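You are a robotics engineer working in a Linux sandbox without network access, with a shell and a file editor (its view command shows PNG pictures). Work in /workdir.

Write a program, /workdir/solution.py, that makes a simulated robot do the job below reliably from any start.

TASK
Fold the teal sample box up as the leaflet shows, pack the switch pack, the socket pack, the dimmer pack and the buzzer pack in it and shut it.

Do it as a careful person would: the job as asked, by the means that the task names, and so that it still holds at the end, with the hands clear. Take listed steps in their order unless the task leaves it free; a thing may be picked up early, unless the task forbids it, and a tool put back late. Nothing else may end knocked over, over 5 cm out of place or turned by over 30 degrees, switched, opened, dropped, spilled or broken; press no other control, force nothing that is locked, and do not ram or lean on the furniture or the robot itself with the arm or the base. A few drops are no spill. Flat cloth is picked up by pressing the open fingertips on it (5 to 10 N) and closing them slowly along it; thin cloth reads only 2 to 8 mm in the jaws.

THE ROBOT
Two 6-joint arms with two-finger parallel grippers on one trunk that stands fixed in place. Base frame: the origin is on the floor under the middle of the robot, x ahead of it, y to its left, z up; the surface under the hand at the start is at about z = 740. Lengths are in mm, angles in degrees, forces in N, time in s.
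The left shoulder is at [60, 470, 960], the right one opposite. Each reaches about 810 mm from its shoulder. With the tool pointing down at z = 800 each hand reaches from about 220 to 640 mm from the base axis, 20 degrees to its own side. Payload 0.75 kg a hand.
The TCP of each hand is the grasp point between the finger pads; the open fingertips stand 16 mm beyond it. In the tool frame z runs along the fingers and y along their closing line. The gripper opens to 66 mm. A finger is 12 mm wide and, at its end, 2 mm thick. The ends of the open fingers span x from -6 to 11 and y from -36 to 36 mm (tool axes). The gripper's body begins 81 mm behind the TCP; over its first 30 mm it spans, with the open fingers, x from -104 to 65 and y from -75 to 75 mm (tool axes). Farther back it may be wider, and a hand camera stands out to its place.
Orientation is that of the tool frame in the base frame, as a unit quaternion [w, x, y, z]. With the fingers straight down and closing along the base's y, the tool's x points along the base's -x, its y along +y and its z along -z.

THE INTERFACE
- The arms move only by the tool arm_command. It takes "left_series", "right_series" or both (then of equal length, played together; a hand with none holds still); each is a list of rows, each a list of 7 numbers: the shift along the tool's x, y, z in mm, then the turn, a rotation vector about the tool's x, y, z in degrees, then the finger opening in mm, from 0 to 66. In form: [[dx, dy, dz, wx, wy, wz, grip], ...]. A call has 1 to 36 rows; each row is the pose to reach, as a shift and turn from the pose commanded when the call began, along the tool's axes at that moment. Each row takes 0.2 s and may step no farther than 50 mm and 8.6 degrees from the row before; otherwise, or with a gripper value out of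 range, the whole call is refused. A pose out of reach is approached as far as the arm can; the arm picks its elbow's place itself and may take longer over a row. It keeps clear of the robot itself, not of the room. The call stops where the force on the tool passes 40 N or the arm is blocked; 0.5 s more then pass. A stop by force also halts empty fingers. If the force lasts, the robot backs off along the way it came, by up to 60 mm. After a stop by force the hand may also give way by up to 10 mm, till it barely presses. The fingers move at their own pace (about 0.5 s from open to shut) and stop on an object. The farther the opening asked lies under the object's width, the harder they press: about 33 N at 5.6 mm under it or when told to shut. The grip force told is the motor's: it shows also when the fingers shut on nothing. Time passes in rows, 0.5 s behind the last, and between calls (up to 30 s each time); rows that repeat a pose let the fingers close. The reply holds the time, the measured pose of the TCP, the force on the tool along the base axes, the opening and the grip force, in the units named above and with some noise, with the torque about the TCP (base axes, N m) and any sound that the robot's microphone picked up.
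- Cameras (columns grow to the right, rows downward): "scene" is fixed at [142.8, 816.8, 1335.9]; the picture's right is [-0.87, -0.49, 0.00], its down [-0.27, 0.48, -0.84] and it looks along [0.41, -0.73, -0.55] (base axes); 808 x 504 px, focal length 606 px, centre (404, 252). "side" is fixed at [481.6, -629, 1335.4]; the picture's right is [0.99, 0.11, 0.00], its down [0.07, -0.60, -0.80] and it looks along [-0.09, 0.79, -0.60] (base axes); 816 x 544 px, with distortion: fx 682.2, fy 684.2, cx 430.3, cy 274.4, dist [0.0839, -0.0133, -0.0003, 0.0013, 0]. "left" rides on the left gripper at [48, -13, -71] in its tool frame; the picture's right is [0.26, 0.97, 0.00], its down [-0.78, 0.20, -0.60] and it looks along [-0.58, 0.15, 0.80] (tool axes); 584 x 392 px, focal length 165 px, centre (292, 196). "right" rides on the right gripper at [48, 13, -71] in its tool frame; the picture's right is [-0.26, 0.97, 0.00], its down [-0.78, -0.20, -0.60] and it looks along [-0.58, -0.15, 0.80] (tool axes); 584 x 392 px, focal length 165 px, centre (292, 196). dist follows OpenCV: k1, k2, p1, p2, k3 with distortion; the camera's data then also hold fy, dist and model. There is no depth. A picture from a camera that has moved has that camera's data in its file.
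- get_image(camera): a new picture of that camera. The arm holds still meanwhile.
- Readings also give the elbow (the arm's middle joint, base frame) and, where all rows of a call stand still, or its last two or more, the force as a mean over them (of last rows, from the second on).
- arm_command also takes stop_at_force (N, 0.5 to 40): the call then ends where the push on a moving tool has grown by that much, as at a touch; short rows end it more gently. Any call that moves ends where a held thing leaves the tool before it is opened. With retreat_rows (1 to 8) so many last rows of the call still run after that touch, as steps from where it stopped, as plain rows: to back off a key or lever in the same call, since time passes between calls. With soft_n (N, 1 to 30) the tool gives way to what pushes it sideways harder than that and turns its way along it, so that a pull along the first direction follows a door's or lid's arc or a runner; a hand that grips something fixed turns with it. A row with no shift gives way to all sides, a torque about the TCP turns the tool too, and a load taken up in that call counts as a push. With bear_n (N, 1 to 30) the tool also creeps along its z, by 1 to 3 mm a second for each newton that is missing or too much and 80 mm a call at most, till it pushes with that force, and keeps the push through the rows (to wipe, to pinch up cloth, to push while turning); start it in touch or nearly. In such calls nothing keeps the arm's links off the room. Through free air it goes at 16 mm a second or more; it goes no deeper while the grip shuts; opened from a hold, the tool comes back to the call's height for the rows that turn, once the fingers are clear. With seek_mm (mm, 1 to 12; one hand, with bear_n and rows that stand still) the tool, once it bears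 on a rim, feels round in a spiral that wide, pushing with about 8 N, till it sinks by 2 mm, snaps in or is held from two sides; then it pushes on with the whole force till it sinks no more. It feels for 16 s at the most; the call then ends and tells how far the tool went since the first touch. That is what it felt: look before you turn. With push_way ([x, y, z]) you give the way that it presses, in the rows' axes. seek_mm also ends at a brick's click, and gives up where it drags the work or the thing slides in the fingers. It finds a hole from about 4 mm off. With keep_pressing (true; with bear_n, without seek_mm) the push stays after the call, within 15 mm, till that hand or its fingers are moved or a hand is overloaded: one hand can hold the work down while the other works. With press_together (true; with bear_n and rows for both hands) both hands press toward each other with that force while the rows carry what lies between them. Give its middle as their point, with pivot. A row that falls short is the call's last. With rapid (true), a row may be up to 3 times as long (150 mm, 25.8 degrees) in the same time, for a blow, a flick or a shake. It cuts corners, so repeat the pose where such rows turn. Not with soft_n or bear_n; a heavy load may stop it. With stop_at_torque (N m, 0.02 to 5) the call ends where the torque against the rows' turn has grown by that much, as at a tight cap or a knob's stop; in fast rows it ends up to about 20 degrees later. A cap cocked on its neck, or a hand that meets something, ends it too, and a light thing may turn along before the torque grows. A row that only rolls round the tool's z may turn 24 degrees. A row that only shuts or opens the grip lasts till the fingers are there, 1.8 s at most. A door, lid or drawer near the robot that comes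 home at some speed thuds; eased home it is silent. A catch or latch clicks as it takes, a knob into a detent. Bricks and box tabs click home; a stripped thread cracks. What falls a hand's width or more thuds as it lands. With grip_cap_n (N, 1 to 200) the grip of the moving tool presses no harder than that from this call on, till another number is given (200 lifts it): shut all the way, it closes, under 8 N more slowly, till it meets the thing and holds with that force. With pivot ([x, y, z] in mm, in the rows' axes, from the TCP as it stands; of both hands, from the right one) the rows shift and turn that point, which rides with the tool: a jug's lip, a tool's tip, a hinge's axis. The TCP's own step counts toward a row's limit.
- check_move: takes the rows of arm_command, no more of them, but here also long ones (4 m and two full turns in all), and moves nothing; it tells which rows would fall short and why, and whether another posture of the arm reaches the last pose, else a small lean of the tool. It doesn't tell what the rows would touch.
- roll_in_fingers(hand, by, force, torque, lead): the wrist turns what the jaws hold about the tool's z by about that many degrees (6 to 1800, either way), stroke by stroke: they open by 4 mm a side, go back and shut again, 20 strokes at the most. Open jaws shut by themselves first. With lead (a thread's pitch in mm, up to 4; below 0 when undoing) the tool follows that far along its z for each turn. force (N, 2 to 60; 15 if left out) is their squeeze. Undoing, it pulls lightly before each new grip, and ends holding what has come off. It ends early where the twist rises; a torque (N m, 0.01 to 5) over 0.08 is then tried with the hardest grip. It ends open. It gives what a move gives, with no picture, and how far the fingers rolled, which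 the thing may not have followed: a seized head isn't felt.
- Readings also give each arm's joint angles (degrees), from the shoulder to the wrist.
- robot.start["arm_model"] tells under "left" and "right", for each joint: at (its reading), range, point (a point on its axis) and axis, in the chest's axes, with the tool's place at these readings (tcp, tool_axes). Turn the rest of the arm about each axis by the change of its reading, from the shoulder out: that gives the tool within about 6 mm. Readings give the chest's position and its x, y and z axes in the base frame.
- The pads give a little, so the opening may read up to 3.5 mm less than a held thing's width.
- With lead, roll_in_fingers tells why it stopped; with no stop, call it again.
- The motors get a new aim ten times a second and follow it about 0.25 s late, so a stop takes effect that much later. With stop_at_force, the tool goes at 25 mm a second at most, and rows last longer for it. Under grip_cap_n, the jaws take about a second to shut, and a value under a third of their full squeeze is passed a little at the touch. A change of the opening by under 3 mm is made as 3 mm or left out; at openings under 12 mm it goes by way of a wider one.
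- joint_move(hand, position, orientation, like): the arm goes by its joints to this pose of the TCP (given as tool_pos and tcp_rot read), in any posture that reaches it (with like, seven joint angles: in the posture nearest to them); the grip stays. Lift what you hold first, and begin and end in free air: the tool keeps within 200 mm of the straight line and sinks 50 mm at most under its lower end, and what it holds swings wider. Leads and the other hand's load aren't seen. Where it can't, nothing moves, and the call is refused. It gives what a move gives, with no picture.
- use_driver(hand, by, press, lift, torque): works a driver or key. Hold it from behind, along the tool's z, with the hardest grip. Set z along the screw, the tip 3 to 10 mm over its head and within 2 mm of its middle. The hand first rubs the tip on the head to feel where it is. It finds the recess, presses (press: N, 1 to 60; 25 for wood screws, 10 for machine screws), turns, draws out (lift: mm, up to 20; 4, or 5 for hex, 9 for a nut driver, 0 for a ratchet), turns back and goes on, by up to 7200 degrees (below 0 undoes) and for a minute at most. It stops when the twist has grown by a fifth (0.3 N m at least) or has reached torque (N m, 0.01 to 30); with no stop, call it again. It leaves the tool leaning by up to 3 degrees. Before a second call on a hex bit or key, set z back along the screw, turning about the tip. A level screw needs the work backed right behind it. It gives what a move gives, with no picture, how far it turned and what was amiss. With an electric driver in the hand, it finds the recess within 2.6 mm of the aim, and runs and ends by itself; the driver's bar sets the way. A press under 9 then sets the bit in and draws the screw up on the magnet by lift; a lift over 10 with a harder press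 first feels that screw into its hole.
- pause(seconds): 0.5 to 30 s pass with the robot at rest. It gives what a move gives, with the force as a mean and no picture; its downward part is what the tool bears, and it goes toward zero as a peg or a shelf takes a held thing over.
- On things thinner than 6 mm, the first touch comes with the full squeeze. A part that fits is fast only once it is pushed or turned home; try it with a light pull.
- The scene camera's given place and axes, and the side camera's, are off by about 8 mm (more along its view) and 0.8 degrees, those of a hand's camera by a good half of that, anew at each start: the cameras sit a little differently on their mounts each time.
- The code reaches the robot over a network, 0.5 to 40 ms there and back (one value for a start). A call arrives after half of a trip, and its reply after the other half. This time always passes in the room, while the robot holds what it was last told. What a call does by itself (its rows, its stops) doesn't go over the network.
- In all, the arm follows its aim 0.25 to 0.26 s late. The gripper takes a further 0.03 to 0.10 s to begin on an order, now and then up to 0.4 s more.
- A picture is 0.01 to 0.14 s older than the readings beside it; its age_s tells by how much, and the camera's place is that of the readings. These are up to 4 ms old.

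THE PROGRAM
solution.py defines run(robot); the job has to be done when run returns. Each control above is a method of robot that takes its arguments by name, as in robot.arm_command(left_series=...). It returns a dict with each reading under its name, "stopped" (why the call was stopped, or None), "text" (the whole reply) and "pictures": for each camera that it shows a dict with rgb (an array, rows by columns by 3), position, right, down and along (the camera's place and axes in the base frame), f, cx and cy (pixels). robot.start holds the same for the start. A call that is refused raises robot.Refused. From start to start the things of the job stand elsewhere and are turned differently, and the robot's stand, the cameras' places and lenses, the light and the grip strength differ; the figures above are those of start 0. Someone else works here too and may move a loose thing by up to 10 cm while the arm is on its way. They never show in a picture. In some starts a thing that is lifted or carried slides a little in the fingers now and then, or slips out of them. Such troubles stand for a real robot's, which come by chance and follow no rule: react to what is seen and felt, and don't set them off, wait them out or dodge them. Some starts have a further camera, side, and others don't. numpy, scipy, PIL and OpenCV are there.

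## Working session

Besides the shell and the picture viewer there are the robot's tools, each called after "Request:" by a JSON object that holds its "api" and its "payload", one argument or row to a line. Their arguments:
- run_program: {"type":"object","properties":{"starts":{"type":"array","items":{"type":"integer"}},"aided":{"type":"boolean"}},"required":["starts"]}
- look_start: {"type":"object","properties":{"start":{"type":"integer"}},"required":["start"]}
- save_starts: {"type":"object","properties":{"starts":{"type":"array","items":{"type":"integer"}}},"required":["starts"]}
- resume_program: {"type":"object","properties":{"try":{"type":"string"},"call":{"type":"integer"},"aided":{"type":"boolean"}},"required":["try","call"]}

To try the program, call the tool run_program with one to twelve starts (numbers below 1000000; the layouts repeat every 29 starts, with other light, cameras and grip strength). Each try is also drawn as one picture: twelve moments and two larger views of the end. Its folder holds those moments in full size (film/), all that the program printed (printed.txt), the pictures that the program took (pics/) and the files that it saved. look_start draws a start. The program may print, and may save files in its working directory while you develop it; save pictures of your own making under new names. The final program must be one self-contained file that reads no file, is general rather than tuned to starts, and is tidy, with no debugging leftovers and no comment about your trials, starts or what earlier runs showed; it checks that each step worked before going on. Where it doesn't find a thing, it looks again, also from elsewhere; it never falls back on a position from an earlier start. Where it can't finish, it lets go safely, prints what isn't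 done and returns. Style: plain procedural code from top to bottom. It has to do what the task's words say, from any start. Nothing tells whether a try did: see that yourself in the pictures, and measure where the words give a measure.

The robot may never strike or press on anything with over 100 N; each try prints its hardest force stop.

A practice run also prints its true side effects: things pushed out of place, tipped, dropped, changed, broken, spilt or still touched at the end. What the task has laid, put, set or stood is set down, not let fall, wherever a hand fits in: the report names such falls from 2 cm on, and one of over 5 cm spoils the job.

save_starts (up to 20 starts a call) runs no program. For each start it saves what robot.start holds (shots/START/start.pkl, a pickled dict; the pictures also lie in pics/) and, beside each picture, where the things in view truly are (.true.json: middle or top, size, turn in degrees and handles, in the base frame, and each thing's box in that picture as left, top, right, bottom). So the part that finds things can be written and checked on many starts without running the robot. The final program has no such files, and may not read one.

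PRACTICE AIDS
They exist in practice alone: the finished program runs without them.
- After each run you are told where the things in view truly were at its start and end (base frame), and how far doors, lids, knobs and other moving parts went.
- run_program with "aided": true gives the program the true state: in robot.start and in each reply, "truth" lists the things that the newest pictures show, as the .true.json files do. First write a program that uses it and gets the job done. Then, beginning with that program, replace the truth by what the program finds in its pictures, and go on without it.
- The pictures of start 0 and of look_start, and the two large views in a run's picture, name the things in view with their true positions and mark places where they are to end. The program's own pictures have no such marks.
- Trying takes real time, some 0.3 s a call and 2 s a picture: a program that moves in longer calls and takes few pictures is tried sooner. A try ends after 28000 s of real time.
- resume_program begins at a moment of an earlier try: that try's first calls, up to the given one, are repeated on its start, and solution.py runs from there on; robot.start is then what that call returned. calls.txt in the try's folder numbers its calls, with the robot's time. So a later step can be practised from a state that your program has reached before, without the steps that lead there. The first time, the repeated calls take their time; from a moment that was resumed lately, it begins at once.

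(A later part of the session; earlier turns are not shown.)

```bash
cd /workdir/src; cat d_see.py
```

```text
# ---------------------------------------------------------------- seeing

HAND_VIEW = Rotation.from_matrix(np.array([[.2563, .9666, 0], [-.7759, .2057, -.5964], [-.5765, .1528, .8027]]).T)
FINGER_SHAPE = np.array([(x, y, 17) for x in (-2, 10) for y in (-1, 3)] + [
    (x, y, z) for x, z in ((-27, -57), (26, -46), (26, -58)) for y in (6, 29)])
LEAFLET = (420, 295, 26)  # width and length of its face, and how far it leans back


def camera_of(hand, q=None):
    """The axes and the place of a hand's camera at the joint angles last read."""
    arm = S[hand]
    p, R = forward(hand, (arm["read"] if q is None else q) + arm["offset"])
    return R @ arm["view"], p + R @ arm["mount"]


def project(view, points):
    """Pixel coordinates of points; far outside the picture for those behind the camera."""
    ray = (points - view["at"]) @ view["axes"]
    depth = np.maximum(ray[..., 2], 1e-3)
    x, y = ray[..., 0] / depth, ray[..., 1] / depth
    if view["dist"] is not None:
        k1, k2, p1, p2, k3 = view["dist"]
        r = np.minimum(x * x + y * y, 1)
        x, y = x * k + 2 * p1 * x * y + p2 * (r + 2 * x * x), y * k + p1 * (r + 2 * y * y) + 2 * p2 * x * y
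    return np.clip(np.stack([x, y], -1) * view["f"] + view["centre"], -9999, 9999)


def sample(picture, pixels, order=0):
    """The picture's values at pixels, zero outside."""
    return map_coordinates(picture, [pixels[..., 1], pixels[..., 0]], order=order, output=np.float32)


def view_of(camera, picture):
    """A picture with its camera's pose, its teal parts and the parts that no hand hides."""
    view = dict(camera=camera, rgb=picture["rgb"], dist=picture.get("dist"), at=np.array(picture["position"], float),
                f=np.array([picture["f"], picture.get("fy", picture["f"])]),
                centre=np.array([picture["cx"], picture["cy"]]) - 0.5,
                axes=frame(picture["along"], np.array(picture["down"], float)))
    clear = np.ones(picture["rgb"].shape[:2], np.uint8)
    if camera in HANDS:
        view["axes"], view["at"] = camera_of(camera)
    elif camera in S["fixed"]:
        view["axes"], view["at"] = S["fixed"][camera]
    for hand in HANDS:
        p, R, opening = measured(hand)
        if hand == camera:
            for side in (1, -1):
                corners = project(view, p + (FINGER_SHAPE + opening / 2 * EY) * [1, side, 1] @ R.T)
                cv2.fillConvexPoly(clear, hull(corners).astype(np.int32), 0)
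            clear[320:] = 0
        else:
            balls = arm_balls(hand, p, R, opening)
            for ball, radius in zip(balls, RADII):
                depth = (ball - view["at"]) @ view["axes"][:, 2]
                if depth > 40:
                    size = view["f"][0] * radius / depth
                    cv2.circle(clear, project(view, ball).astype(int).tolist(), int(size), 0, -1)
    red, green, blue = cv2.split(cv2.GaussianBlur(picture["rgb"].astype(np.float32), (0, 0), 0.7))
    view["chroma"] = (green + blue) / 2 - red - 1.5 * np.maximum(np.abs(blue - 1.03 * green) - 0.12 * green - 3, 0)
    view["teal"] = view["chroma"] / ((green + blue) / 2 + 8)
    view["light"] = cv2.max(cv2.max(red, green), blue)
    view["clear"] = cv2.erode(clear, np.ones((5, 5), np.uint8), borderValue=0)
    return view


def told_mount(hand, picture):
    """Where the robot takes a hand's camera to sit, in the tool frame."""
    p, R = forward(hand, S[hand]["read"])
    return (picture["position"] - p) @ R, R.T @ frame(picture["along"], np.array(picture["down"], float))


def look(camera):
    """A new view. A hand may have crept since its last reading, which its camera's told pose shows."""
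    picture = S["robot"].get_image(camera=camera)["pictures"][camera]
    if camera in HANDS:
        place, axes = S[camera]["told"]
        R = frame(picture["along"], np.array(picture["down"], float)) @ axes.T
        S[camera]["read"] = joints_at(camera, S[camera]["read"], picture["position"] - R @ place, R, 0.3)
    return view_of(camera, picture)


def search(evidence, spots):
    """How well each spot fits: evidence lists (view, votes for each pixel, points on the thing, points beside it)."""
    score = np.zeros(len(spots))
    for view, votes, inside, outside in evidence:
        points = np.r_[inside, outside]
        weights = np.r_[np.full(len(inside), 1 / len(inside)), np.full(len(outside), -1 / len(outside))]
        for k in range(0, len(spots), 1000):
            score[k:k + 1000] += sample(votes, project(view, placed_at_each(points, spots[k:k + 1000]))) @ weights
    return score / len(evidence)


def best_spot(evidence, spots, shift, turn):
    """The best fitting of these spots, which lie so far apart, refined; and its score."""
    found = []
    for spot in spots[np.argsort(-search(evidence, spots))[:3]]:
        for scale in (0.5, 0.2, 0.08):
            near = spot + grid(*[range(-2, 3)] * 3) * [shift, shift, turn] * scale
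            score = search(evidence, near)
            spot = near[score.argmax()]
        found.append((spot, score.max()))
    return max(found, key=lambda f: f[1])


def covered(moves, eye, points, own, nearer):
    """Whether the ray from the eye to each point meets another panel than its own (if nearer: before the point)."""
    hit = np.zeros(len(points), bool)
    for i, (R, t) in enumerate(zip(*moves)):
        start, ray = (eye - t) @ R, (points - eye) @ R
        part = (CARD / 2 - start[2]) / (ray[:, 2] + 1e-9)
        inside = beyond(PANELS[NAMES[i]][3], start + part[:, None] * ray) < 1
        hit |= inside & (own != i) & (part > 0) & ((part < 1 - 2 / norm(ray)) | (not nearer))
    return hit


def box_edges(view, spot, angles):
    """The edge samples that this camera should see: panels, points, directions along the edge and away from teal."""
    moves, eye = folded(angles), unplaced(view["at"], spot)
    point, normal = bent(moves, RIM_PANEL, RIM_POINT), moves[0][RIM_PANEL, :, 2]
    out, to_eye = np.einsum("nij,nj->ni", moves[0][RIM_PANEL], RIM_OUT), unit(eye - point)
    facing = (to_eye * normal).sum(1)
    normal = normal * np.sign(facing)[:, None]
    point = point + CARD / 2 * normal
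    cut_shows = RIM_CUT & ((to_eye * out).sum(1) > 0.3)
    seen = cut_shows | (np.abs(facing) > 0.15) & ~covered(moves, eye, point + 5 * out, RIM_PANEL, False)
    seen &= ~covered(moves, eye, point - out, RIM_PANEL, True)
    seen &= sample(view["clear"], project(view, placed(point, spot))) > 0
    away = np.where(cut_shows[:, None], -normal, out)
    return RIM_PANEL[seen], (RIM_POINT + np.sign(facing)[:, None] * CARD / 2 * EZ)[seen], away[seen], np.cross(
        normal, out)[seen]


def find_edges(view, points, away, along, reach):
    """Where teal ends within reach pixels of each point: its pixel, the normal there, the offset, and whether found."""
    pixel = project(view, points)
    normal = unit((project(view, points + along) - pixel)[:, ::-1] * [1, -1] + 1e-9)
    normal *= np.sign(((project(view, points + away) - pixel) * normal).sum(1))[:, None]
    steps = np.arange(-reach - 4, reach + 4.1, 0.5)
    line = pixel[:, None] + normal[:, None] * steps[:, None]
    chroma, teal, clear = sample(view["chroma"], line, 1), sample(view["teal"], line, 1), sample(view["clear"], line)
    before, after = teal[:, 2:-14], np.min([teal[:, k:k - 16] for k in (10, 12, 14)], 0)
    fall = (chroma[:, 6:-10] - chroma[:, 10:-6]) / (np.abs(chroma[:, 2:-14]) + 10)
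    peak = (fall >= np.roll(fall, 1, 1)) & (fall >= np.roll(fall, -1, 1)) & (fall > 0.18)
    peak &= (before > 0.27) & (after < 0.5 * before) & (clear[:, 2:-14] * clear[:, 14:-2] > 0)
    peak[:, [0, -1]] = False
    k = np.where(peak, np.abs(steps[8:-8]), 999).argmin(1).clip(1, peak.shape[1] - 2)
    a, b, c = (fall[np.arange(len(k)), k + d] for d in (-1, 0, 1))
    return pixel, normal, steps[8:-8][k] + (0.25 * (c - a) / (2 * b - a - c + 1e-6)).clip(-.5, .5), peak.any(1)


def fit_box(view, spot, angles, doubt, reaches, without=()):
    """Fit the card's edges. doubt: how far the spot (3), the camera (3 + 3) and each crease may be off."""
    view, x = dict(view), np.zeros(len(doubt))
    axes, at, start = view["axes"], view["at"], np.array([angles[name] for name in NAMES])
    skipped = CARRIED[[NAMES.index(name) for name in without]].any(0)
    spot0, prior = np.array(spot, float), np.diag(1 / (np.array(doubt) + 1e-4) ** 2)
    for reach in reaches:
        panels, flat, away, along = (part[keep] for edges in [box_edges(view, spot, angles)]
                                     for keep in [~skipped[edges[0]]] for part in edges)
        turn = rot(2, spot[2])
        pixel, normal, offset, found = find_edges(view, placed(bent(folded(angles), panels, flat), spot),
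                                                  away @ turn.T, along @ turn.T, reach)
        if found.sum() < 15:
            return None
        target, normal = (pixel + normal * offset[:, None])[found], normal[found]
        for _ in range(3):
            moves = folded(angles)
            points = placed(bent(moves, panels[found], flat[found]), spot)
            pixel = project(view, points)
            miss = ((pixel - target) * normal).sum(1)
            slope = np.stack([((project(view, points + 0.1 * d) - pixel) * normal).sum(1) * 10 for d in np.eye(3)], 1)
            pivots = placed(bent(moves, np.arange(len(NAMES)), np.array([PANELS[n][1] for n in NAMES])), spot)
            hinges = np.einsum("nij,nj->ni", moves[0], np.cross([PANELS[n][2] for n in NAMES], EZ)) @ turn.T
            swing = np.radians(np.einsum("nki,ki->nk", np.cross(points[:, None] - pivots, slope[:, None]), hinges))
            J = np.c_[slope[:, :2], np.radians(np.cross(points - placed([0, 0, 0], spot), slope)[:, 2]), -slope,
                      -np.radians(np.cross(points - view["at"], slope)), swing * CARRIED[:, panels[found]].T]
            noise = max(reach / 6, 0.5)
            weights = 1 / (noise ** 2 + miss ** 2) / 2
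            information = J.T @ (J * weights[:, None]) + prior
            x -= np.linalg.solve(information, J.T @ (weights * miss) + prior @ x)
            spot, angles = spot0 + x[:3], dict(zip(NAMES, start + x[9:]))
            view["at"], view["axes"] = at + x[3:6], exp_rot(x[6:9]) @ axes
    good = np.bincount(panels[found][np.abs(miss) < 1.2], minlength=len(NAMES))
    return dict(view=view, spot=spot, angles=angles, spread=np.linalg.inv(information), count=good.sum(),
                share=good.sum() / len(panels), lost=[
                    name for i, name in enumerate(NAMES) if i and good[i] < 0.2 * (panels == i).sum() - 1.5])


def scan_crease(view, spot, angles, name, doubt):
    """The angle of one crease at which most of its panel's edges are found, if not by far then near the one given."""
    def support(angle):
        trial = {**angles, name: angle}
        panels, flat, away, along = box_edges(view, spot, trial)
        own, turn = CARRIED[NAMES.index(name), panels], rot(2, spot[2])
        _, _, offset, found = find_edges(view, placed(bent(folded(trial), panels[own], flat[own]), spot),
                                         away[own] @ turn.T, along[own] @ turn.T, 4)
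        surprise = min(((angle - angles[name]) / doubt) ** 2, 7)
        return (found / (1 + (offset / 2) ** 2)).sum() - 0.2 * own.sum() - surprise
    return max(np.r_[angles[name] + np.arange(-15, 16, 2.5), 0:121:4].clip(0, 150), key=support)


def box_evidence(view, angles, spot):
    moves = folded(angles)
    beside = bent(moves, RIM_PANEL, RIM_POINT + 10 * RIM_OUT)
    beside = beside[~covered(moves, unplaced(view["at"], spot), beside, -1, False)]
    votes = np.where(view["teal"] > 0.3, 1, -(view["light"] > 55).astype(np.float32)) * view["clear"]
    return view, votes, bent(moves, FACE_PANEL, FACE_POINT)[::3], beside[::3]


def doubts(spot, shift, turn, creases=()):
    return np.r_[spot, spot, spot / 2, [shift] * 3, [turn] * 3, [dict(creases).get(name, 0) for name in NAMES]]


def track_box(view, spot, unsure):
    """The box's spot and creases from one picture, or None; unsure tells by how much some creases may be off."""
    shift, turn = (0.5, 0.2) if view["camera"] in HANDS else (2, 0.2)
    creases = {name: 3 if abs(angle) > 4 else 0.7 for name, angle in S["angles"].items() if name not in S["locked"]}
    angles = dict(S["angles"])
    fit = fit_box(view, spot, angles, doubts(8, shift, turn, creases), (16, 9, 5), unsure) or fit_box(
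        view, spot, angles, doubts(8, shift, turn, {**creases, **unsure}), (16, 9, 5))
    if fit is None:
        return None
    for name in NAMES:
        if name in unsure or (name in fit["lost"] and name in creases):
            angles[name] = scan_crease(fit["view"], fit["spot"], angles, name, unsure.get(name, 3))
    fit = fit_box(view, fit["spot"], angles, doubts(8, shift, turn, {**creases, **unsure}), (6, 4, 3))
    sure = fit and fit["count"] >= 30 and fit["share"] > 0.5 and np.diag(fit["spread"])[:3].max() < 4 ** 2
    return fit if sure else None


def hsv_of(view):
    if "hsv" not in view:
        view["hsv"] = cv2.split(cv2.cvtColor(cv2.GaussianBlur(view["rgb"].astype(np.float32), (0, 0), 0.7),
                                             cv2.COLOR_RGB2HSV))
    return view["hsv"]


def on_plane(view, pixels, z):
    ray = np.c_[(pixels - view["centre"]) / view["f"], np.ones(len(pixels))] @ view["axes"].T
    return view["at"] + ray * ((z - view["at"][2]) / np.minimum(ray[:, 2:], -1e-3))


def find_pack(view, name, floor=0.0):
    """(misfit in mm, spot) of the patch that looks most like this pack standing at height floor, or None."""
    hue, saturation, value = hsv_of(view)
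    own, spread, least = PACK_COLOURS[name]
    mask = (np.abs(wrap(hue - own)) < spread) & (saturation > least) & (saturation * value > 14)
    mask = cv2.morphologyEx(mask.astype(np.uint8), cv2.MORPH_CLOSE, np.ones((3, 3), np.uint8))
    corners = grid((-.5, .5), (-.5, .5), (0, 1)) * PACK + floor * EZ
    ways = np.c_[cos(np.arange(0, 360, 10)), sin(np.arange(0, 360, 10))]
    found = []
    for contour in cv2.findContours(mask, cv2.RETR_EXTERNAL, cv2.CHAIN_APPROX_NONE)[0]:
        outline = contour[:, 0].astype(float)
        middle = on_plane(view, (outline.min(0) + outline.max(0))[None] / 2, TABLE + floor + 15)[0]
        scale = (middle - view["at"]) @ view["axes"][:, 2] / view["f"][0]
        if not (100 < middle[0] < 800 and abs(middle[1]) < 600 and 35 < np.ptp(outline, axis=0).max() * scale < 150):
            continue
        reach = (outline @ ways.T).max(0) + 0.2
        clear = sample(view["clear"], outline[(outline @ ways.T).argmax(0)] + 2 * ways) > 0
        if clear.sum() < 22:
            continue
        fit = min((least_squares(lambda spot: ((project(view, placed(corners, spot)) @ ways.T).max(0) - reach)[clear],
                                 [*middle[:2], yaw], loss="soft_l1", max_nfev=12) for yaw in (10, 70, 130)),
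                  key=lambda f: f.cost)
        found.append((np.sqrt(np.mean(fit.fun ** 2)) * scale + (36 - clear.sum()) / 20, fit.x))
    return min((f for f in found if f[0] < 3), key=lambda f: f[0], default=None)


def find_leaflet(views):
    """The spot in the middle of the leaflet's front foot, with x pointing behind it; or None."""
    width, length, lean = LEAFLET
    up = np.array([sin(lean), 0, cos(lean)])
    inside, outside = (np.array([y * EY + s * up for y, s in points]) for points in (
        np.r_[grid(np.linspace(-.47, .47, 16) * width, (8, 18, length - 10)),
              grid((8 - width / 2, width / 2 - 8), np.linspace(20, length - 20, 12))],
        np.r_[grid(np.linspace(-.47, .47, 16) * width, (-14, length + 14)),
              grid((-14 - width / 2, width / 2 + 14), np.linspace(20, length - 20, 8))]))
    evidence = []
    for view in views:
        table = np.median(sample(view["light"], project(view, placed(grid((-150, 150), range(-100, 200, 25), [0]),
                                                                     S["box"]))))
        white = (hsv_of(view)[1] < 0.25) & (view["light"] > 1.35 * max(table, 80))
        evidence.append((view, white.astype(np.float32) * view["clear"], inside, outside))
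    spot, score = best_spot(evidence, grid(range(300, 900, 20), range(-100, 600, 25), range(-30, 76, 7)), 20, 6)
    return spot if score > 0.15 else None


def find_table_edge(views):
    """The table's near edge, which shows as a brown line: a spot on it whose x axis points across the table."""
    points = []
    for view in views:
        red, green, blue = cv2.split(cv2.GaussianBlur(view["rgb"].astype(np.float32), (0, 0), 0.6))
        warm = (red - (green + blue) / 2) / (red + 20)
        ridge = cv2.morphologyEx(warm, cv2.MORPH_TOPHAT, np.ones((7, 7), np.uint8))
        rows, columns = np.nonzero((ridge > 0.05) & (warm > 0.07) & (green > blue) & (view["clear"] > 0))
        points.append(on_plane(view, np.c_[columns, rows], TABLE))
    points = np.concatenate(points)
    points = points[(np.abs(points[:, :2] - [330, 50]) < [230, 420]).all(1)]
    points = points[beyond(hull(RIM_POINT), unplaced(points, S["box"])) > 8]
    for spot in S["packs"].values():
        points = points[norm(points[:, :2] - spot[:2]) > 60]
    things = np.array([[*spot[:2], TABLE] for spot in [S["box"], *S["packs"].values()]])
    best = (0, 0, 0)
    for yaw in range(-60, 61):
        x, y, _ = unplaced(points, (0, 0, yaw)).T
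        cells = np.histogram2d(x, y, [np.arange(0, 501, 4), np.arange(-700, 701, 12)])[0] > 0
        length = (cells[1:] | cells[:-1]).sum(1) - 0.5 * np.roll((cells[1:] | cells[:-1]).sum(1), -5)
        length[4 * np.arange(1, 125) > unplaced(things, (0, 0, yaw))[:, 0].min() - 20] = 0
        best = max(best, (length.max(), 4 * length.argmax() + 4, yaw))
    length, distance, yaw = best
    if length < 8:
        distance, yaw = things[:, 0].min() - 60, 0
    return np.array([distance * cos(yaw), distance * sin(yaw), yaw])


def fit_line(picture, a, b, reach):
    """The straight edge from dark to light that runs near the points a and b."""
    along = np.linspace(0, 1, max(6, int(norm(b - a))))[:, None]
    normal, steps = unit(b - a)[::-1] * [1, -1], np.arange(-reach - 1, reach + 1.1, 0.25)
    profile = sample(picture, (a + (b - a) * along)[:, None] + normal * steps[:, None], 1)
    rise = profile[:, 8:] - profile[:, :-8]
    k = rise.argmax(1).clip(1, rise.shape[1] - 2)
    low, top, high = (rise[np.arange(len(k)), k + d] for d in (-1, 0, 1))
    offset = steps[4:-4][k] + (0.125 * (low - high) / (low - 2 * top + high - 1e-6)).clip(-.25, .25)
    terms, line = np.c_[np.ones(len(along)), along], np.array([np.median(offset), 0])
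    for _ in range(6):
        weights = top.clip(0, 40) / (1 + ((offset - terms @ line) / 0.4) ** 2) + 1e-6
        line = np.linalg.solve(terms.T @ (terms * weights[:, None]), terms.T @ (weights * offset))
    return np.cross([*(a + normal * line[0]), 1], [*(b + normal * line.sum()), 1])


def fingertip_corners(light, guess, outline):
    """The two corners of a fingertip, from its outline's three edges (as pairs of pixels from the guess)."""
    edges = np.array(outline, float)
    starts = np.where((norm(edges[:, 0]) < norm(edges[:, 1]))[:, None], edges[:, 0], edges[:, 1])
    ways = edges.sum(1) - 2 * starts
    points = starts + unit(ways) * (np.linspace(0.05, 0.95, 12)[:, None] * norm(ways).clip(0, 35))[..., None]
    normals = 2.5 * unit(edges[:, 1] - edges[:, 0])[:, ::-1] * [1, -1]
    places = grid(range(-26, 27), range(-26, 27))[:, None, None] + guess
    contrast = np.log((sample(light, places + points + normals, 1) + 15) / (
        sample(light, places + points - normals, 1) + 15))
    lines = []
    for a, b in edges + places[contrast.clip(-.2, .5).mean((1, 2)).argmax(), 0]:
        trim = (b - a) * (0.08 if norm(b - a) > 20 else 0.2)
        a, b = a + trim, b - trim
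        for reach in (6 if norm(b - a) > 20 else 3, 2):
            line = fit_line(light, a, b, reach)
            a, b = (p - line[:2] * (line @ [*p, 1]) / (line[:2] @ line[:2]) for p in (a, b))
        lines.append(line)
    corners = np.cross(lines[1], [lines[0], lines[2]])
    return corners[:, :2] / corners[:, 2:]


def camera_mount(hand, picture):
    """The place and the axes of a hand's camera in the tool frame, from where it sees the open fingertips."""
    rgb = picture["rgb"] if hand == "left" else picture["rgb"][:, ::-1]
    light = cv2.GaussianBlur(rgb.max(2).astype(np.float32), (0, 0), 0.7)
    near = fingertip_corners(light, (236, 152), [((-70, 9), (0, 0)), ((0, 0), (0, 11)), ((0, 11), (-28, 72))])
    far = fingertip_corners(light, (346, 180), [((2, 62), (-6, 12)), ((-6, 12), (0, 0)), ((0, 0), (55, 31))])[::-1]
    axes, place = HAND_VIEW.as_matrix(), 0
    for pixels, x, weight in zip(zip(near, far), (8.9, -1.3), (0.65, 0.35)):
        rays = np.c_[(np.array(pixels) - [291.5, 195.5]) / picture["f"], [1, 1]] @ axes.T
        lengths = np.linalg.lstsq(rays.T * [-1, 1], 66.5 * EY, rcond=None)[0]
        place = place + weight * ([x, 0, 16] - lengths @ rays / 2)
    if not norm(place - [48, -13, -71]) < 20:
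        place = np.array([48.0, -13, -71])
    mirror = np.diag([1, SIDE[hand], 1])
    return mirror @ place, mirror @ axes @ np.diag([SIDE[hand], 1, 1])
```

```bash
cd /workdir/src; cat e_plan.py; cat z_dev.py lgl.sh mk.py
```

```text
# ---------------------------------------------------------------- choosing hands, grips and places

ROOMY, ENOUGH = 9, 3  # the room wanted when a place is chosen, and that needed to go ahead
SIDES = ["left side", "right side"]
EARS = ["left front ear", "right front ear", "left back ear", "right back ear"]
FRONT = ["front wall", "wall top", "inner wall"]
ROLLED = {**dict(zip(FRONT, (89.6, 76, 103))), **dict.fromkeys(SIDES, 89), **dict.fromkeys(EARS[:2], 89.6)}
LID_PARTS = ["left wing", "right wing", "flap"]
BOX_SPOTS = grid(range(320, 501, 15), range(40, 301, 20), range(-30, 61, 15))
REST = {hand: (np.array([300.0, 340 * SIDE[hand], 990]), DOWN, 66) for hand in HANDS}
PACK_SPOTS = grid(range(270, 571, 25), range(-330, 421, 25), range(0, 360, 30))
BOX_GRIPS = list(itertools.product((0, 180), (0, 10, -10, 18, -18)))
STRADDLES = list(itertools.product((1, -1), (0, 22, -22, 44, -44), (0, 10, -10, 20, -20)))
TABLE_GRIPS = list(itertools.product((0, 90, 180, 270), (0, 15, -15, 30, -30, 42, -42)))


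def leaflet_distance(points):
    """The distance from the leaflet, whose face leans back."""
    if S["leaflet"] is None:
        return np.full(points.shape[:-1], 999.0)
    width, length, lean = LEAFLET
    own = unplaced(points, S["leaflet"]) @ rot(1, lean)
    return np.max([-own[..., 0], own[..., 0] - 200, np.abs(own[..., 1]) - width / 2, own[..., 2] - length], 0)


def pack_distance(points, spot):
    return cuboid_distance(unplaced(points, spot), PACK * EZ / 2, PACK / 2)


def room(hand, p, R, opening, packs):
    """How much room a hand has at poses, toward its joints' limits, the trunk, the table, the leaflet and packs."""
    q, stretch, _ = inverse(hand, p, R)
    balls = arm_balls(hand, p, R, opening)
    gap = np.hypot(np.maximum(balls[..., 0] - CHEST[0], 0), np.maximum(balls[..., 2] - CHEST[1], 0))
    gap = np.minimum(gap, leaflet_distance(balls))
    gap[..., 8:] = np.minimum(gap[..., 8:], balls[..., 8:, 2] - TABLE + 8)
    for name in packs:
        gap = np.minimum(gap, pack_distance(balls, S["packs"][name]) + ENOUGH)
    joints = 2 * np.minimum(q - JOINT_LOW, JOINT_HIGH - q).min(-1)
    return np.min([(gap - RADII).min(-1), 603 - stretch, stretch - 230, joints, 2 * q[..., 4] - 6], 0), q


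def stroke_room(hand, poses, spot, packs):
    """The least room along each of many strokes, given in the frame of a thing at spot or else of the base."""
    space, q = room(hand, *(poses if spot is None else placed_pose(poses, spot)), packs)
    return np.where((np.abs(np.diff(q, axis=-2)) > 170).any((-1, -2)), -99, space.min(-1))


def strokes(ways, poses_of, cost_of=lambda way: 0):
    ways = list(ways)
    return ways, stacked(stacked(poses_of(way)) for way in ways), np.array([cost_of(way) for way in ways], float)


def presses(points, azimuths, leans, *cuboids):
    """The ways to hold the box down at one of these points, clear of its sides and of cuboids (middle, half size)."""
    ways = []
    for way in itertools.product(points, azimuths, leans, (0, 90, 180, 270)):
        balls = hand_balls(*press_pose(way))
        balls[:, 0] = np.abs(balls[:, 0])
        if all((cuboid_distance(balls, *cuboid) - RADII[:len(balls)]).min() > 3
               for cuboid in (([88, 0, 26], [6, 127, 26]), *cuboids)):
            ways.append(way)
    return strokes(ways, lambda way: [press_pose(way), press_pose(way, 60)], lambda way: way[2] / 10)


@functools.cache
def choices(step):
    """For a step: the working hand's strokes, the helping hand's, and the gaps between the two hands."""
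    rolls, helping, together = (1, -1), None, slice(None)
    if step in LENGTH:
        first, deep = 63 - LENGTH[step], LENGTH[step] + 4 if step != "inner wall" else 30
        along = (0, 25, -25, 45, -45) if step in SIDES else (0, 30, -30) if step == "flap" else (0,)
        working = strokes(itertools.product(rolls, along), lambda way: [
            lever_pose(step, way, inset, height, tilt, opening) for inset, height, tilt, opening in (
                (first, 75, 0, 66), (first, 4, -2, 66), (first, 4, 20, 62), (first, 4, 41, 56),
                (deep, 4, 30, 35))], lambda way: abs(way[1]) / 10)
    elif step in EARS:
        working = strokes(itertools.product(rolls, (0, 12, 22)), lambda way: [ear_pose(step, way, 0, 36, 60)] + [
            ear_pose(step, way, angle) for angle in range(0, 171, 34)], lambda way: way[1] / 3)
        helping = presses([(x, y, CARD) for x in (-55, 0, 55) for y in (-158, 0, 160)], range(0, 360, 30), (20, 38))
    elif step == "roll":
        working = strokes(STRADDLES, lambda way: [lift_pose(way, *point) for point in LIFT[::4]] + [
            roll_pose(way, *row) for row in STAND_UP[1::3] + ROLL_DOWN[1::3]],
            lambda way: abs(way[2]) / 3 + abs(way[1]) / 15)
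        helping = presses([(x, y, CARD) for x in (-25, 0, 25) for y in (5, 15, 28)], range(30, 151, 15), (17, 25, 33),
                          ([55, 67, 28], [31, 2, 28]), ([0, -45, 50], [82, 28, 35]))
    elif step == "seat":
        working = strokes(STRADDLES, lambda way: [front_pose(way, -65.5, 28, 0, 10)])
        helping = strokes([(roll, x * s, sway * s, lean) for roll, x, sway, lean, s in itertools.product(
            rolls, (25, 60), (0, 14, 28, 40), (0, 12, 24), (1, -1))], lambda way: [
            seat_pose(way, 0), seat_pose(way, 40)], lambda way: abs(way[2]) / 8 + way[3] / 4)
    elif step in ("tip up", "tip down"):
        working = strokes(itertools.product(rolls, (0, 30, -30), (0, 15, -15)), lambda way: [
            tip_up_pose(way, 0, 34, 60), tip_up_pose(way, 40, 34, 60)] + [
            tip_up_pose(way, angle) for angle in range(0, 97 if step == "tip up" else 49, 16)],
            lambda way: abs(way[2]) / 3 + abs(way[1]) / 15)
    elif step == "pack":
        working = strokes(BOX_GRIPS, lambda way: [shifted(pack_pose(way, height), [*place, 0]) for place in PACK_PLACES
                                                  for height in (70, CARD)], lambda way: abs(way[1]) / 3)
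    else:
        working = strokes(itertools.product(rolls, (0, 30, -30)), lambda way: [
            lid_pose(way, 22, 0, 110), lid_pose(way, 60, 0, 110), lid_pose(way, 90, 0, 110), lid_pose(way, 90, 30, 80),
            corner_pose(way, 37), corner_pose(way, 10), lid_hand(way, -20, 53, 0, 66, -1),
            *(shifted(lid_pose(way, 22, 0, 110), [0, 40, z]) for z in (0, 95))], lambda way: abs(way[1]) / 15)
        helping = strokes(itertools.product(rolls, (-90, -105, -75, -120, -60)), lambda way: [
            guide_pose(way, *point) for point in ((-75, 35), (-110, 115), (-52, 80), (-55, 58))],
            lambda way: abs(way[1] + 90) / 6)
        together = slice(0, 5)
    if helping is None:
        return working, None, None, None
    gaps = [[ball_gap(a[together], b) for b in hand_balls(*helping[1])] for a in hand_balls(*working[1])]
    return working, helping, np.array(gaps), together


def best_way(step, spot, packs, least=ENOUGH, only=None):
    """(score, room, hand, its way, the other hand's way) for a step with the box at spot, or None."""
    working, helping, gaps, together = choices(step)
    found = []
    for hand in HANDS if only is None else only[:1]:
        space = stroke_room(hand, working[1], spot, packs)[:, None]
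        if only:
            space = np.where([[way == only[1]] for way in working[0]], space, -99)
        if space.max() < least:
            continue
        cost = working[2][:, None]
        if helping:
            space = np.minimum(np.minimum(space, gaps + 6), stroke_room(OTHER[hand], helping[1], spot, packs))
            cost = cost + helping[2] - 5 * np.array([S["holding"] == (OTHER[hand], way) for way in helping[0]])
        score = np.where(space >= least, np.minimum(space, 20) - cost, -np.inf)
        for _ in range(14):
            i, j = np.unravel_index(score.argmax(), score.shape)
            if score[i, j] == -np.inf:
                break
            arms = helping and [arm_balls(h, *placed_pose([x[k] for x in poses], spot))
                                for h, poses, k in ((hand, working[1], i), (OTHER[hand], helping[1], j))]
            if helping and ball_gap(arms[0][together], arms[1]) + 6 < least:
                score[i, j] = -np.inf
            elif step == "roll" and not best_way("seat", spot, packs, least, (hand, working[0][i])):
                score[i] = -np.inf
            else:
                found.append((score[i, j], space[i, j], hand, working[0][i], helping[0][j] if helping else None))
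                break
    return max(found, key=lambda f: f[0], default=None)


def between(a, b):
    count = int(max(norm((b - a)[:2]) / 20, abs(b[2] - a[2]) / 6)) + 1
    return np.linspace(a, b, count + 1)


def box_room(spots):
    """For each spot: how well the box is borne by the table and clear of trunk and leaflet, and of each pack."""
    points = card_points(S["angles"])
    card, upright = placed_at_each(points, spots), points[:, 2] > 12
    floor = placed_at_each(grid((-70, 70), (-60, 60), [0]), spots)
    space = np.min([unplaced(floor, S["edge"])[..., 0].min(1), leaflet_distance(card).min(1) - 8,
                    (card[..., 0] - np.where(upright, CHEST[0] + 10, 110)).min(1)], 0)
    return space, {name: pack_distance(card, spot).min(1) for name, spot in S["packs"].items()}


def wall_grip(spots):
    """The best (hand, way) to slide the box along these spots by a wall, or None."""
    walls = ["front wall"] if S["angles"]["front wall"] > 80 else [name for name in SIDES if S["angles"][name] > 65]
    found = []
    for hand, way in itertools.product(HANDS, itertools.product(walls, (0, 25, -25), (1, -1), (0, 20, -20))):
        above, pinch = wall_pose(way, 36, 60), wall_pose(way)
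        poses = [placed_pose(above, spots[0]), *(placed_pose(pinch, s) for s in spots), placed_pose(above, spots[-1])]
        space = stroke_room(hand, stacked(poses), None, ())
        if space >= ENOUGH:
            found.append((min(space, 20) - abs(way[1]) / 10 - abs(way[3]) / 4, hand, way))
    return max(found)[1:] if found else None


def route_to(goal):
    """(packs in the way, legs) for sliding the box to the goal, each leg a list of spots; None if there is no way."""
    here = np.array(S["box"], float)
    least = min(box_room(here[None])[0][0], 0) - 3
    turns = sorted({wrap(goal[2] - here[2]), wrap(goal[2] - here[2]) - 360 * np.sign(wrap(goal[2] - here[2]))}, key=abs)
    found = []
    for turn in turns[:1 + (abs(turns[0]) > 120)]:
        end = np.r_[goal[:2], here[2] + turn]
        for via in [None, *grid((0, -60, 60), (0, 80, -80), (0, -turn / 2, turn / 2))[1:]]:
            stops = [here, end] if via is None else [here, (here + end) / 2 + via, end]
            legs = [between(a, b) for a, b in zip(stops, stops[1:])]
            space, gaps = box_room(np.concatenate(legs)[1:])
            if space.min() > least:
                struck = [name for name, gap in gaps.items() if gap.min() < 10]
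                found.append((len(struck) + 0.4 * len(legs), struck, legs))
                if not struck:
                    break
    for _, struck, legs in sorted(found, key=lambda f: f[0])[:6]:
        if all(wall_grip(leg) for leg in legs):
            return struck, legs
    return None


def roomy_steps(steps, spot, least=ROOMY):
    """How many of the steps in a row have this much room with the box at spot, and their mean score."""
    rooms = []
    for step in steps:
        key = (step, least, *np.round(spot))
        if key not in S["rooms"]:
            way = best_way(step, spot, (), least)
            S["rooms"][key] = way and way[0]
        under = {"left wing": [-60, 197, 0], "right wing": [60, 197, 0], "flap": [0, 235, 0], "left side": [-80, 0, 0],
                 "inner wall": [0, -120, 0], "tip up": [0, 200, 0]}.get(step, [0, 0, 0])
        if S["rooms"][key] is None or unplaced(placed(under, spot), S["edge"])[0] < 8:
            break
        rooms.append(S["rooms"][key])
    return len(rooms), np.mean(rooms or [0])


def better_spot(steps):
    """The packs to move aside and the legs that take the box to a good place for the next steps, or None."""
    space, gaps = box_room(BOX_SPOTS)
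    crowd = sum(np.clip((30 - gap) / 20, 0, 1) for gap in gaps.values())
    cost = 7 * crowd + norm((BOX_SPOTS - S["box"])[:, :2]) / 60 + np.abs(wrap(BOX_SPOTS[:, 2] - S["box"][2])) / 30
    ranked = []
    for spot, price in sorted(zip(BOX_SPOTS[space > 0], cost[space > 0]), key=lambda pair: pair[1]):
        if len(ranked) > 5 and 4 * len(steps) + 20 - price < ranked[5][0]:
            break
        count, score = roomy_steps(steps, spot)
        if count:
            ranked = sorted(ranked + [(4 * count + 8 * (count == len(steps)) + 0.6 * score - price, spot)],
                            key=lambda pair: -pair[0])
    for _, spot in ranked[:12]:
        route = route_to(spot)
        if route:
            return route
    return None


def stroke_balls(step, hand, way, helper):
    """Where the hands go in a step."""
    parts = zip((hand, OTHER[hand]), choices(step)[:2], (way, helper))
    return np.concatenate([hand_balls(*placed_pose([x[options[0].index(chosen)] for x in options[1]], S["box"]))
                           for _, options, chosen in parts if chosen])


def card_now():
    return placed(card_points(S["angles"]), S["box"])


def grip_scores(hand, grips, spots, name, by_card=False):
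    """For each spot of a pack and each grip: how good it is for this hand; below zero where it has no room."""
    p, R, opening = stacked(pack_pose(grip) for grip in grips)
    p, R = placed_at_each(p, spots), rot(2, spots[:, 2])[:, None] @ R
    opening, others = np.broadcast_to(opening, p.shape[:2]), [other for other in S["packs"] if other != name]
    space = np.minimum(*(room(hand, p + height * EZ, R, opening, others)[0] for height in (0, 70)))
    if by_card:
        balls = hand_balls(p, R, opening)
        gaps = gaps_between(balls.reshape(-1, 3), card_now()).min(1).reshape(balls.shape[:-1])
        space = np.minimum(space, (gaps - RADII[:gaps.shape[-1]]).min(-1) + ENOUGH)
    return np.where(space >= 0, 10 + np.minimum(space, 15) - np.abs(np.array(grips)[:, 1]) / 5, -99)


def best_carry(name, goals, grips, price=0):
    """The best (hand, grip, goal) to take a pack to one of these spots, or None."""
    found = []
    for hand in HANDS:
        here = grip_scores(hand, grips, S["packs"][name][None], name, by_card=True)[0]
        usable = [grip for grip, score in zip(grips, here) if score > 0]
        if usable and len(goals):
            there = grip_scores(hand, usable, goals, name)
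            rolls = [inverse(hand, placed_at_each(p, spots), rot(2, spots[:, 2])[:, None] @ R)[0][..., 5]
                     for p, R, _ in [stacked(map(pack_pose, usable))] for spots in (goals, S["packs"][name][None])]
            score = here[here > 0] + there - np.abs(rolls[0] - rolls[1]) / 40 - np.reshape(price, (-1, 1))
            i, j = np.unravel_index(np.where(there > 0, score, -np.inf).argmax(), score.shape)
            if there[i, j] > 0:
                found.append((score[i, j], hand, usable[j], goals[i]))
    return max(found, key=lambda f: f[0])[1:] if found else None


def free_spots(name, avoided=np.zeros((0, 3))):
    """The spots on the table where a pack can be put down, clear of all things and of these points."""
    middles = PACK_SPOTS[::12] * [1, 1, 0] + (TABLE + 15) * EZ
    across, along, _ = unplaced(middles, S["edge"]).T
    free = (across > 45) & (along > S["table's span"][0]) & (along < S["table's span"][1])
    free &= (gaps_between(middles, np.r_[card_now(), avoided]).min(1) > 62) & (leaflet_distance(middles) > 70)
    for other, spot in S["packs"].items():
        free &= (other == name) | (norm(middles[:, :2] - spot[:2]) > 88)
    return PACK_SPOTS[np.repeat(free, 12)]


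def path_room(hand, q, opening):
    """The least gap to all things and to the other arm at each of these postures."""
    p, R = forward(hand, q)
    opening, cargo = np.broadcast_to(opening, len(q)), S[hand]["cargo"]
    balls = np.concatenate([arm_balls(hand, p, R, opening), p[:, None] + cargo @ np.swapaxes(R, 1, 2)], 1)
    points, other = balls.reshape(-1, 3), arm_balls(OTHER[hand], *wanted(OTHER[hand]))
    gap = np.min([gaps_between(points, card_now()).min(1) - 3, (gaps_between(points, other) - RADII).min(1) + 4,
                  points[:, 2] - TABLE, *(pack_distance(points, spot) for spot in S["packs"].values())], 0)
    gap = gap.reshape(balls.shape[:2]) - np.r_[RADII, np.full(len(cargo), 3)]
    return np.minimum(gap.min(1), room(hand, p, R, opening, ())[0])


def free_path(hand, goal):
    """The poses of a way by the joints to the goal, and by how much it keeps clear; it may be tight at its ends."""
    start, found = wanted(hand), []
    for rise, vias in itertools.product((0, 35, 75, 130), ([], [REST[hand]])):
        stops = [start, shifted(start, rise * EZ), *vias, shifted(goal, rise * EZ), goal]
        q = inverse(hand, *stacked(stops)[:2])[0].clip(JOINT_LOW, JOINT_HIGH)
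        counts = np.ceil((np.abs(np.diff(q, axis=0)) / [4, 4, 4, 7, 7, 7]).max(1)).astype(int)
        q = np.concatenate([q[:1]] + [np.linspace(a, b, n + 1)[1:] for a, b, n in zip(q, q[1:], counts)])
        fine = np.concatenate([np.linspace(q[:-1], q[1:], 4)[:3].swapaxes(0, 1).reshape(-1, 6), q[-1:]])
        opening = np.where(np.arange(len(q)) < len(q) - 3, min(start[2], goal[2]), goal[2])
        space, p = path_room(hand, fine, np.repeat(opening, 3)[2:]), forward(hand, fine)[0]
        needed = np.minimum(10, np.minimum(*(space[k] - 2 + 0.1 * norm(p - p[k]) for k in (0, -1))))
        margin = min((space - needed).min(), 0)
        found.append((margin - len(q) / 50, margin, list(zip(*forward(hand, q), opening))[1:] or [goal]))
        if margin == 0 and not vias:
            break
    return max(found, key=lambda f: f[0])[:0:-1]




# ======== dev hooks
import sys,pickle,time,traceback
D=dict(n=0,last={},t0=time.process_time(),obs=[])
SHORT={'left side':'LS','right side':'RS','left front ear':'LF','right front ear':'RF','left back ear':'LB','right back ear':'RB','front wall':'FW','wall top':'WT','inner wall':'IW','back wall':'BW','lid':'LID','left wing':'LW','right wing':'RW','flap':'FL'}
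LOG=open('log.txt','w',buffering=1)
def f0(v): return ' '.join(f'{x:.0f}' for x in v)
def f1(v): return ' '.join(f'{x:.1f}' for x in v)
def tangles():
    T={t['name'].replace('teal sample box','').strip().replace('lid wing','wing').replace('lid flap','flap'):t for t in (D.get('truth') or [])}
    return T,{n:T[n]['now'] for n in SHORT if n in T and 'now' in T[n]}
def tline():
    T,A=tangles();out=[]
    if '' in T:
        b=T[''];k=f"{f0(b['centre'][:2])} y{b['yaw']:.0f} z{b['centre'][2]-740:.0f} t{b['tilt']}"
        if k!=D['last'].get('b'): D['last']['b']=k;out.append(k)
    for n,a in A.items():
        if abs(a-D['last'].get(n,0))>=1: D['last'][n]=a;out.append(f'{SHORT[n]}={a:.0f}')
    for n in PACK_COLOURS:
        if n in T:
            k=f"{f0(T[n]['centre'])} y{T[n]['yaw']:.0f} t{T[n]['tilt']}"
            if k!=D['last'].get(n): D['last'][n]=k;out.append(n[:3]+':'+k)
    return ' '.join(out)
def log(*a): print(f"{D['n']} t{S.get('reply',{}).get('time_s',0):.0f}",*a,file=LOG)
class Proxy:
    def __init__(s,r): s.r=r;s.start=r.start;s.Refused=r.Refused;D['truth']=r.start.get('truth')
    def __getattr__(s,k):
        def f(**a):
            D['c']=D.get('c',0)+1
            if D['c']>CALLS: raise KeyError('call limit')
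            r=getattr(s.r,k)(**a);D['n']+=1;D['truth']=r.get('truth') or D.get('truth');return r
        return f
_go=go
def go(hand,poses,*a,**k):
    ok=_go(hand,poses,*a,**k);fr=sys._getframe(1);r=S['reply'];m=measured(hand)
    log(f"{fr.f_code.co_name}:{fr.f_lineno}",hand[0],'+['+f0(unplaced(tip_of(m,1),S['box']))+'] -['+f0(unplaced(tip_of(m,-1),S['box']))+']',f"e{norm(tip_of(m)-tip_of(wanted(hand))):.1f} w{m[2]:.1f} F{norm(np.array(r[hand+'_ft_force'])):.0f} |",tline(),*[l[:90] for l in r['text'].split('\n') if l and not re.match(r'(left|right)_|time_s|chest|stop|force stops|.*joints allow',l)],'' if ok else 'STOP '+str(r['stopped'])[:80])
    return ok
_track=track_box
def track_box(view,spot,unsure):
    f=_track(view,spot,unsure);A=tangles()[1]
    D['obs'].append(dict(n=D['n'],view={k:view[k] for k in('camera','rgb','dist','at','f','centre','axes','clear')},spot=spot,unsure=unsure,angles=dict(S['angles']),true=A,tb=tangles()[0].get('')))
    log(' track',view['camera'],f and f"d[{f1(f['spot']-S['box'])}] at {f1(f['spot'])} n{f['count']} s{f['share']:.2f} "+' '.join(f"{SHORT[n]}={f['angles'][n]:.0f}/{A.get(n,-1):.0f}"+(f"~{f['spread'][(9+NAMES.index(n),)*2]**.5:.1f}" if n in unsure else '') for n in SHORT if n in unsure or abs(f['angles'][n]-A.get(n,f['angles'][n]))>4))
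    return f
_look=look
def look(c):
    p=c in HANDS and measured(c)[0];v=_look(c)
    if c in HANDS and norm(measured(c)[0]-p)>.5: log(' crept',f1(measured(c)[0]-p))
    return v
def logged(name,show=lambda r:r):
    fn=globals()[name]
    def w(*a,**k):
        t=time.process_time();r=fn(*a,**k);log(' '+name,*[x for x in a if isinstance(x,str)],show(r),f'{time.process_time()-t:.1f}s');return r
    globals()[name]=w
np.set_printoptions(precision=1,suppress=True,linewidth=200)
logged('plan_for');logged('better_spot',lambda r:r and (r[0],[l[-1] for l in r[1]]));logged('best_carry');logged('free_path',lambda r:(len(r[0]),round(r[1],1)))
logged('arm_errors',lambda r:(round(r.cost),np.abs(r.fun).max().round(1),r.x[24:],r.x[:6],r.x[12:18]));logged('fit_blank',lambda f:f and (int(f['count']),round(f['share'],2)));logged('survey',lambda r:(S['packs'],S['leaflet'],S['edge']))
def mark(i): pickle.dump((D['n'],{k:v for k,v in S.items() if k not in('robot','rooms','reply')}|{'reply':{k:v for k,v in S['reply'].items() if k!='pictures'},'rooms':{}}),open(f'state_{i}.pkl','wb'))
def marking(name):
    fn=globals()[name]
    def w(*a,**k):
        D[name]=D.get(name,0)+1;mark(name+str(D[name]));return fn(*a,**k)
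    globals()[name]=w
for _n in ('lift_front','roll_over','squeeze_shut','seat_tabs','swing_lid','press_lid'): marking(_n)
def marked(i,text,action):
    def w(*a):
        if i: mark(i)
        log('STEP',i,text);action(*a)
        print(f"{i}:{D['n']}/{S['reply'].get('time_s',0):.0f}s",end=' ')
    return w
STEPS=[(t,marked(i,t,f),a) for i,(t,f,a) in enumerate(STEPS)]
_run=run
def run(robot):
    global STEPS
    STEPS=STEPS[FIRST:LAST+1]
    if STATE:
        D['n'],s=min((pickle.loads(bytes.fromhex(x)) for x in STATE),key=lambda x:sum(norm(np.subtract(x[1]['reply'][h+'_tool_pos'],robot.start[h+'_tool_pos'])) for h in HANDS));S.update({'locked':tuple(ROLLED)*(FIRST>6)},**s)
    if 'experiment' in globals(): STEPS=[('experiment',experiment,())]
    try: _run(Proxy(robot))
    except Exception as e: log(traceback.format_exc());print('CRASH',repr(e)[:100],[(f.name,f.lineno) for f in traceback.extract_tb(e.__traceback__)[-3:]])
    print(f"cpu {time.process_time()-D['t0']:.0f}",' '.join(f'{SHORT[n]}={a:.0f}' for n,a in tangles()[1].items()))
    for o in D['obs']: o['view']['rgb']=cv2.imencode('.png',o['view']['rgb'])[1];o['view']['clear']=cv2.imencode('.png',o['view']['clear'])[1]
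    pickle.dump(D['obs'],open('obs.pkl','wb'))
#!/bin/bash
# lgl.sh run from to [filter] : log without pack truth and repeated failed tracks
W=400 bash lg.sh $1 $2 $3 "track [a-z]* None${4:+\|$4}" | sed 's/[a-z]\{3\}:[0-9]* -*[0-9]* [0-9]* y[-0-9]* *t*[0-9]* *//g;' | awk '{if($2=="track"){if($1==p)next;p=$1} print}' | cut -c1-${W:-130}
# mk.py final | mk.py LAST | mk.py LAST runs(comma) FIRST [state-name [exp.py]]
import sys,glob,pickle
a=sys.argv[1:];src=''.join(open(f).read().rstrip()+'\n\n\n' for f in sorted(glob.glob('/workdir/src/[a-h]_*.py'))).rstrip()+'\n'
if a[:1]!=['final']:
    st=[];first=0
    if len(a)>1:
        first=int(a[2])
        for r in a[1].split(','):
            for d in glob.glob('/workdir/runs/'+r+('' if 'start' in r else '*')):
                for f in glob.glob(f'{d}/state_{a[3] if len(a)>3 else first}.pkl'): b=open(f,'rb').read();st.append(b.hex());print('resume',d.split('/')[-1],pickle.loads(b)[0])
    src+=open('/workdir/src/z_dev.py').read()+(open(a[4]).read() if len(a)>4 else '')+f"CALLS={__import__('os').environ.get('CALLS',9999)}\nFIRST,LAST,STATE={first},{int(a[0]) if a else 99},{st!r}\n"
open('/workdir/solution.py','w').write(src)
```

```bash
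cd /workdir/src; cat lg.sh; ls ../runs | tail -12; W=170 bash lgl.sh 057_start4 225 245 'free_path'
```

```text
#!/bin/bash
# lg.sh run from to [extra filter]
awk -v a=$2 -v b=$3 '$1+0>=a && $1+0<=b' /workdir/runs/$1*/log.txt | grep -v "free_path\|crept\|settle:${4:+\|$4}" | sed 's/np.float64//g;s/stops so far: [0-9]*, the hardest at [0-9]* N//;s/ 0\.[0-9]s$//;s/ t[0-9]* / /;s/  */ /g;s/ | *$//' | cut -c1-${W:-150}
052_start6
053_start16
054_start16
055_start16
056_start16
056_start19
056_start6
056_start9
057_start0
057_start2
057_start4
057_start5
225 hold_down:1627 r +[-60 -159 11] -[-60 -159 11] e1.5 w0.0 F4
228 hold_down:1630 r +[-59 -162 5] -[-59 -162 5] e4.3 w0.0 F22
229 travel:1284 l +[64 -104 86] -[100 -104 85] e8.1 w35.8 F30
230 track left d[1.8 -1.7 -0.1] at 368.2 99.9 -28.1 n92 s0.95 
231 fold_ear:1727 l +[72 -108 70] -[108 -107 70] e2.3 w35.8 F30
232 pinch:1501 l +[72 -108 27] -[108 -108 27] e0.5 w35.8 F5
233 pinch:1503 l +[85 -108 24] -[87 -108 24] e4.8 w1.9 F14 | 363 98 y-29 z3 t1 RS=88 RF=-1 FW=1 BW=-1 
235 fold_ear:1730 l +[59 -100 26] -[61 -101 26] e77.5 w1.9 F32 | RS=90 RF=36 FW=-1 left hand out of reach, approached as far as the arm can: row 2 (row 2: the arm would m
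237 fold_ear:1732 l +[95 -82 38] -[97 -81 38] e56.0 w1.9 F16 | 346 114 y-21 z20 t4 RS=86 RF=-32 FW=-8 WT=5 IW=7 
238 fold_ear:1734 l +[92 -85 39] -[101 -77 39] e0.0 w11.8 F3 | 347 116 y-21 z2 t0 RS=80 RF=-25 FW=-0 WT=-0 IW=0 BW=-0 STOP stopped in row 1 (right hand): the force on the
240 travel:1284 l +[12 60 161] -[-10 -2 161] e11.2 w65.6 F7
241 track left d[-18.5 17.7 7.5] at 349.7 117.6 -20.5 n117 s0.94 RF=84/-24~8.0
242 travel:1284 l +[-17 50 103] -[22 7 134] e8.7 w65.6 F14
243 track left d[1.4 0.4 0.4] at 351.0 117.9 -20.2 n92 s0.84 RF=84/-24~8.0
243 STEP 4 turn the left back ear in
243 plan_for left back ear ('left', (1, 12), ((-55, -158, 3.0), 0, 20, 180))
244 hold_down:1630 r +[-61 -162 5] -[-61 -162 5] e4.7 w0.0 F21
245 travel:1284 l +[-102 105 97] -[-66 105 97] e5.8 w35.5 F8
```

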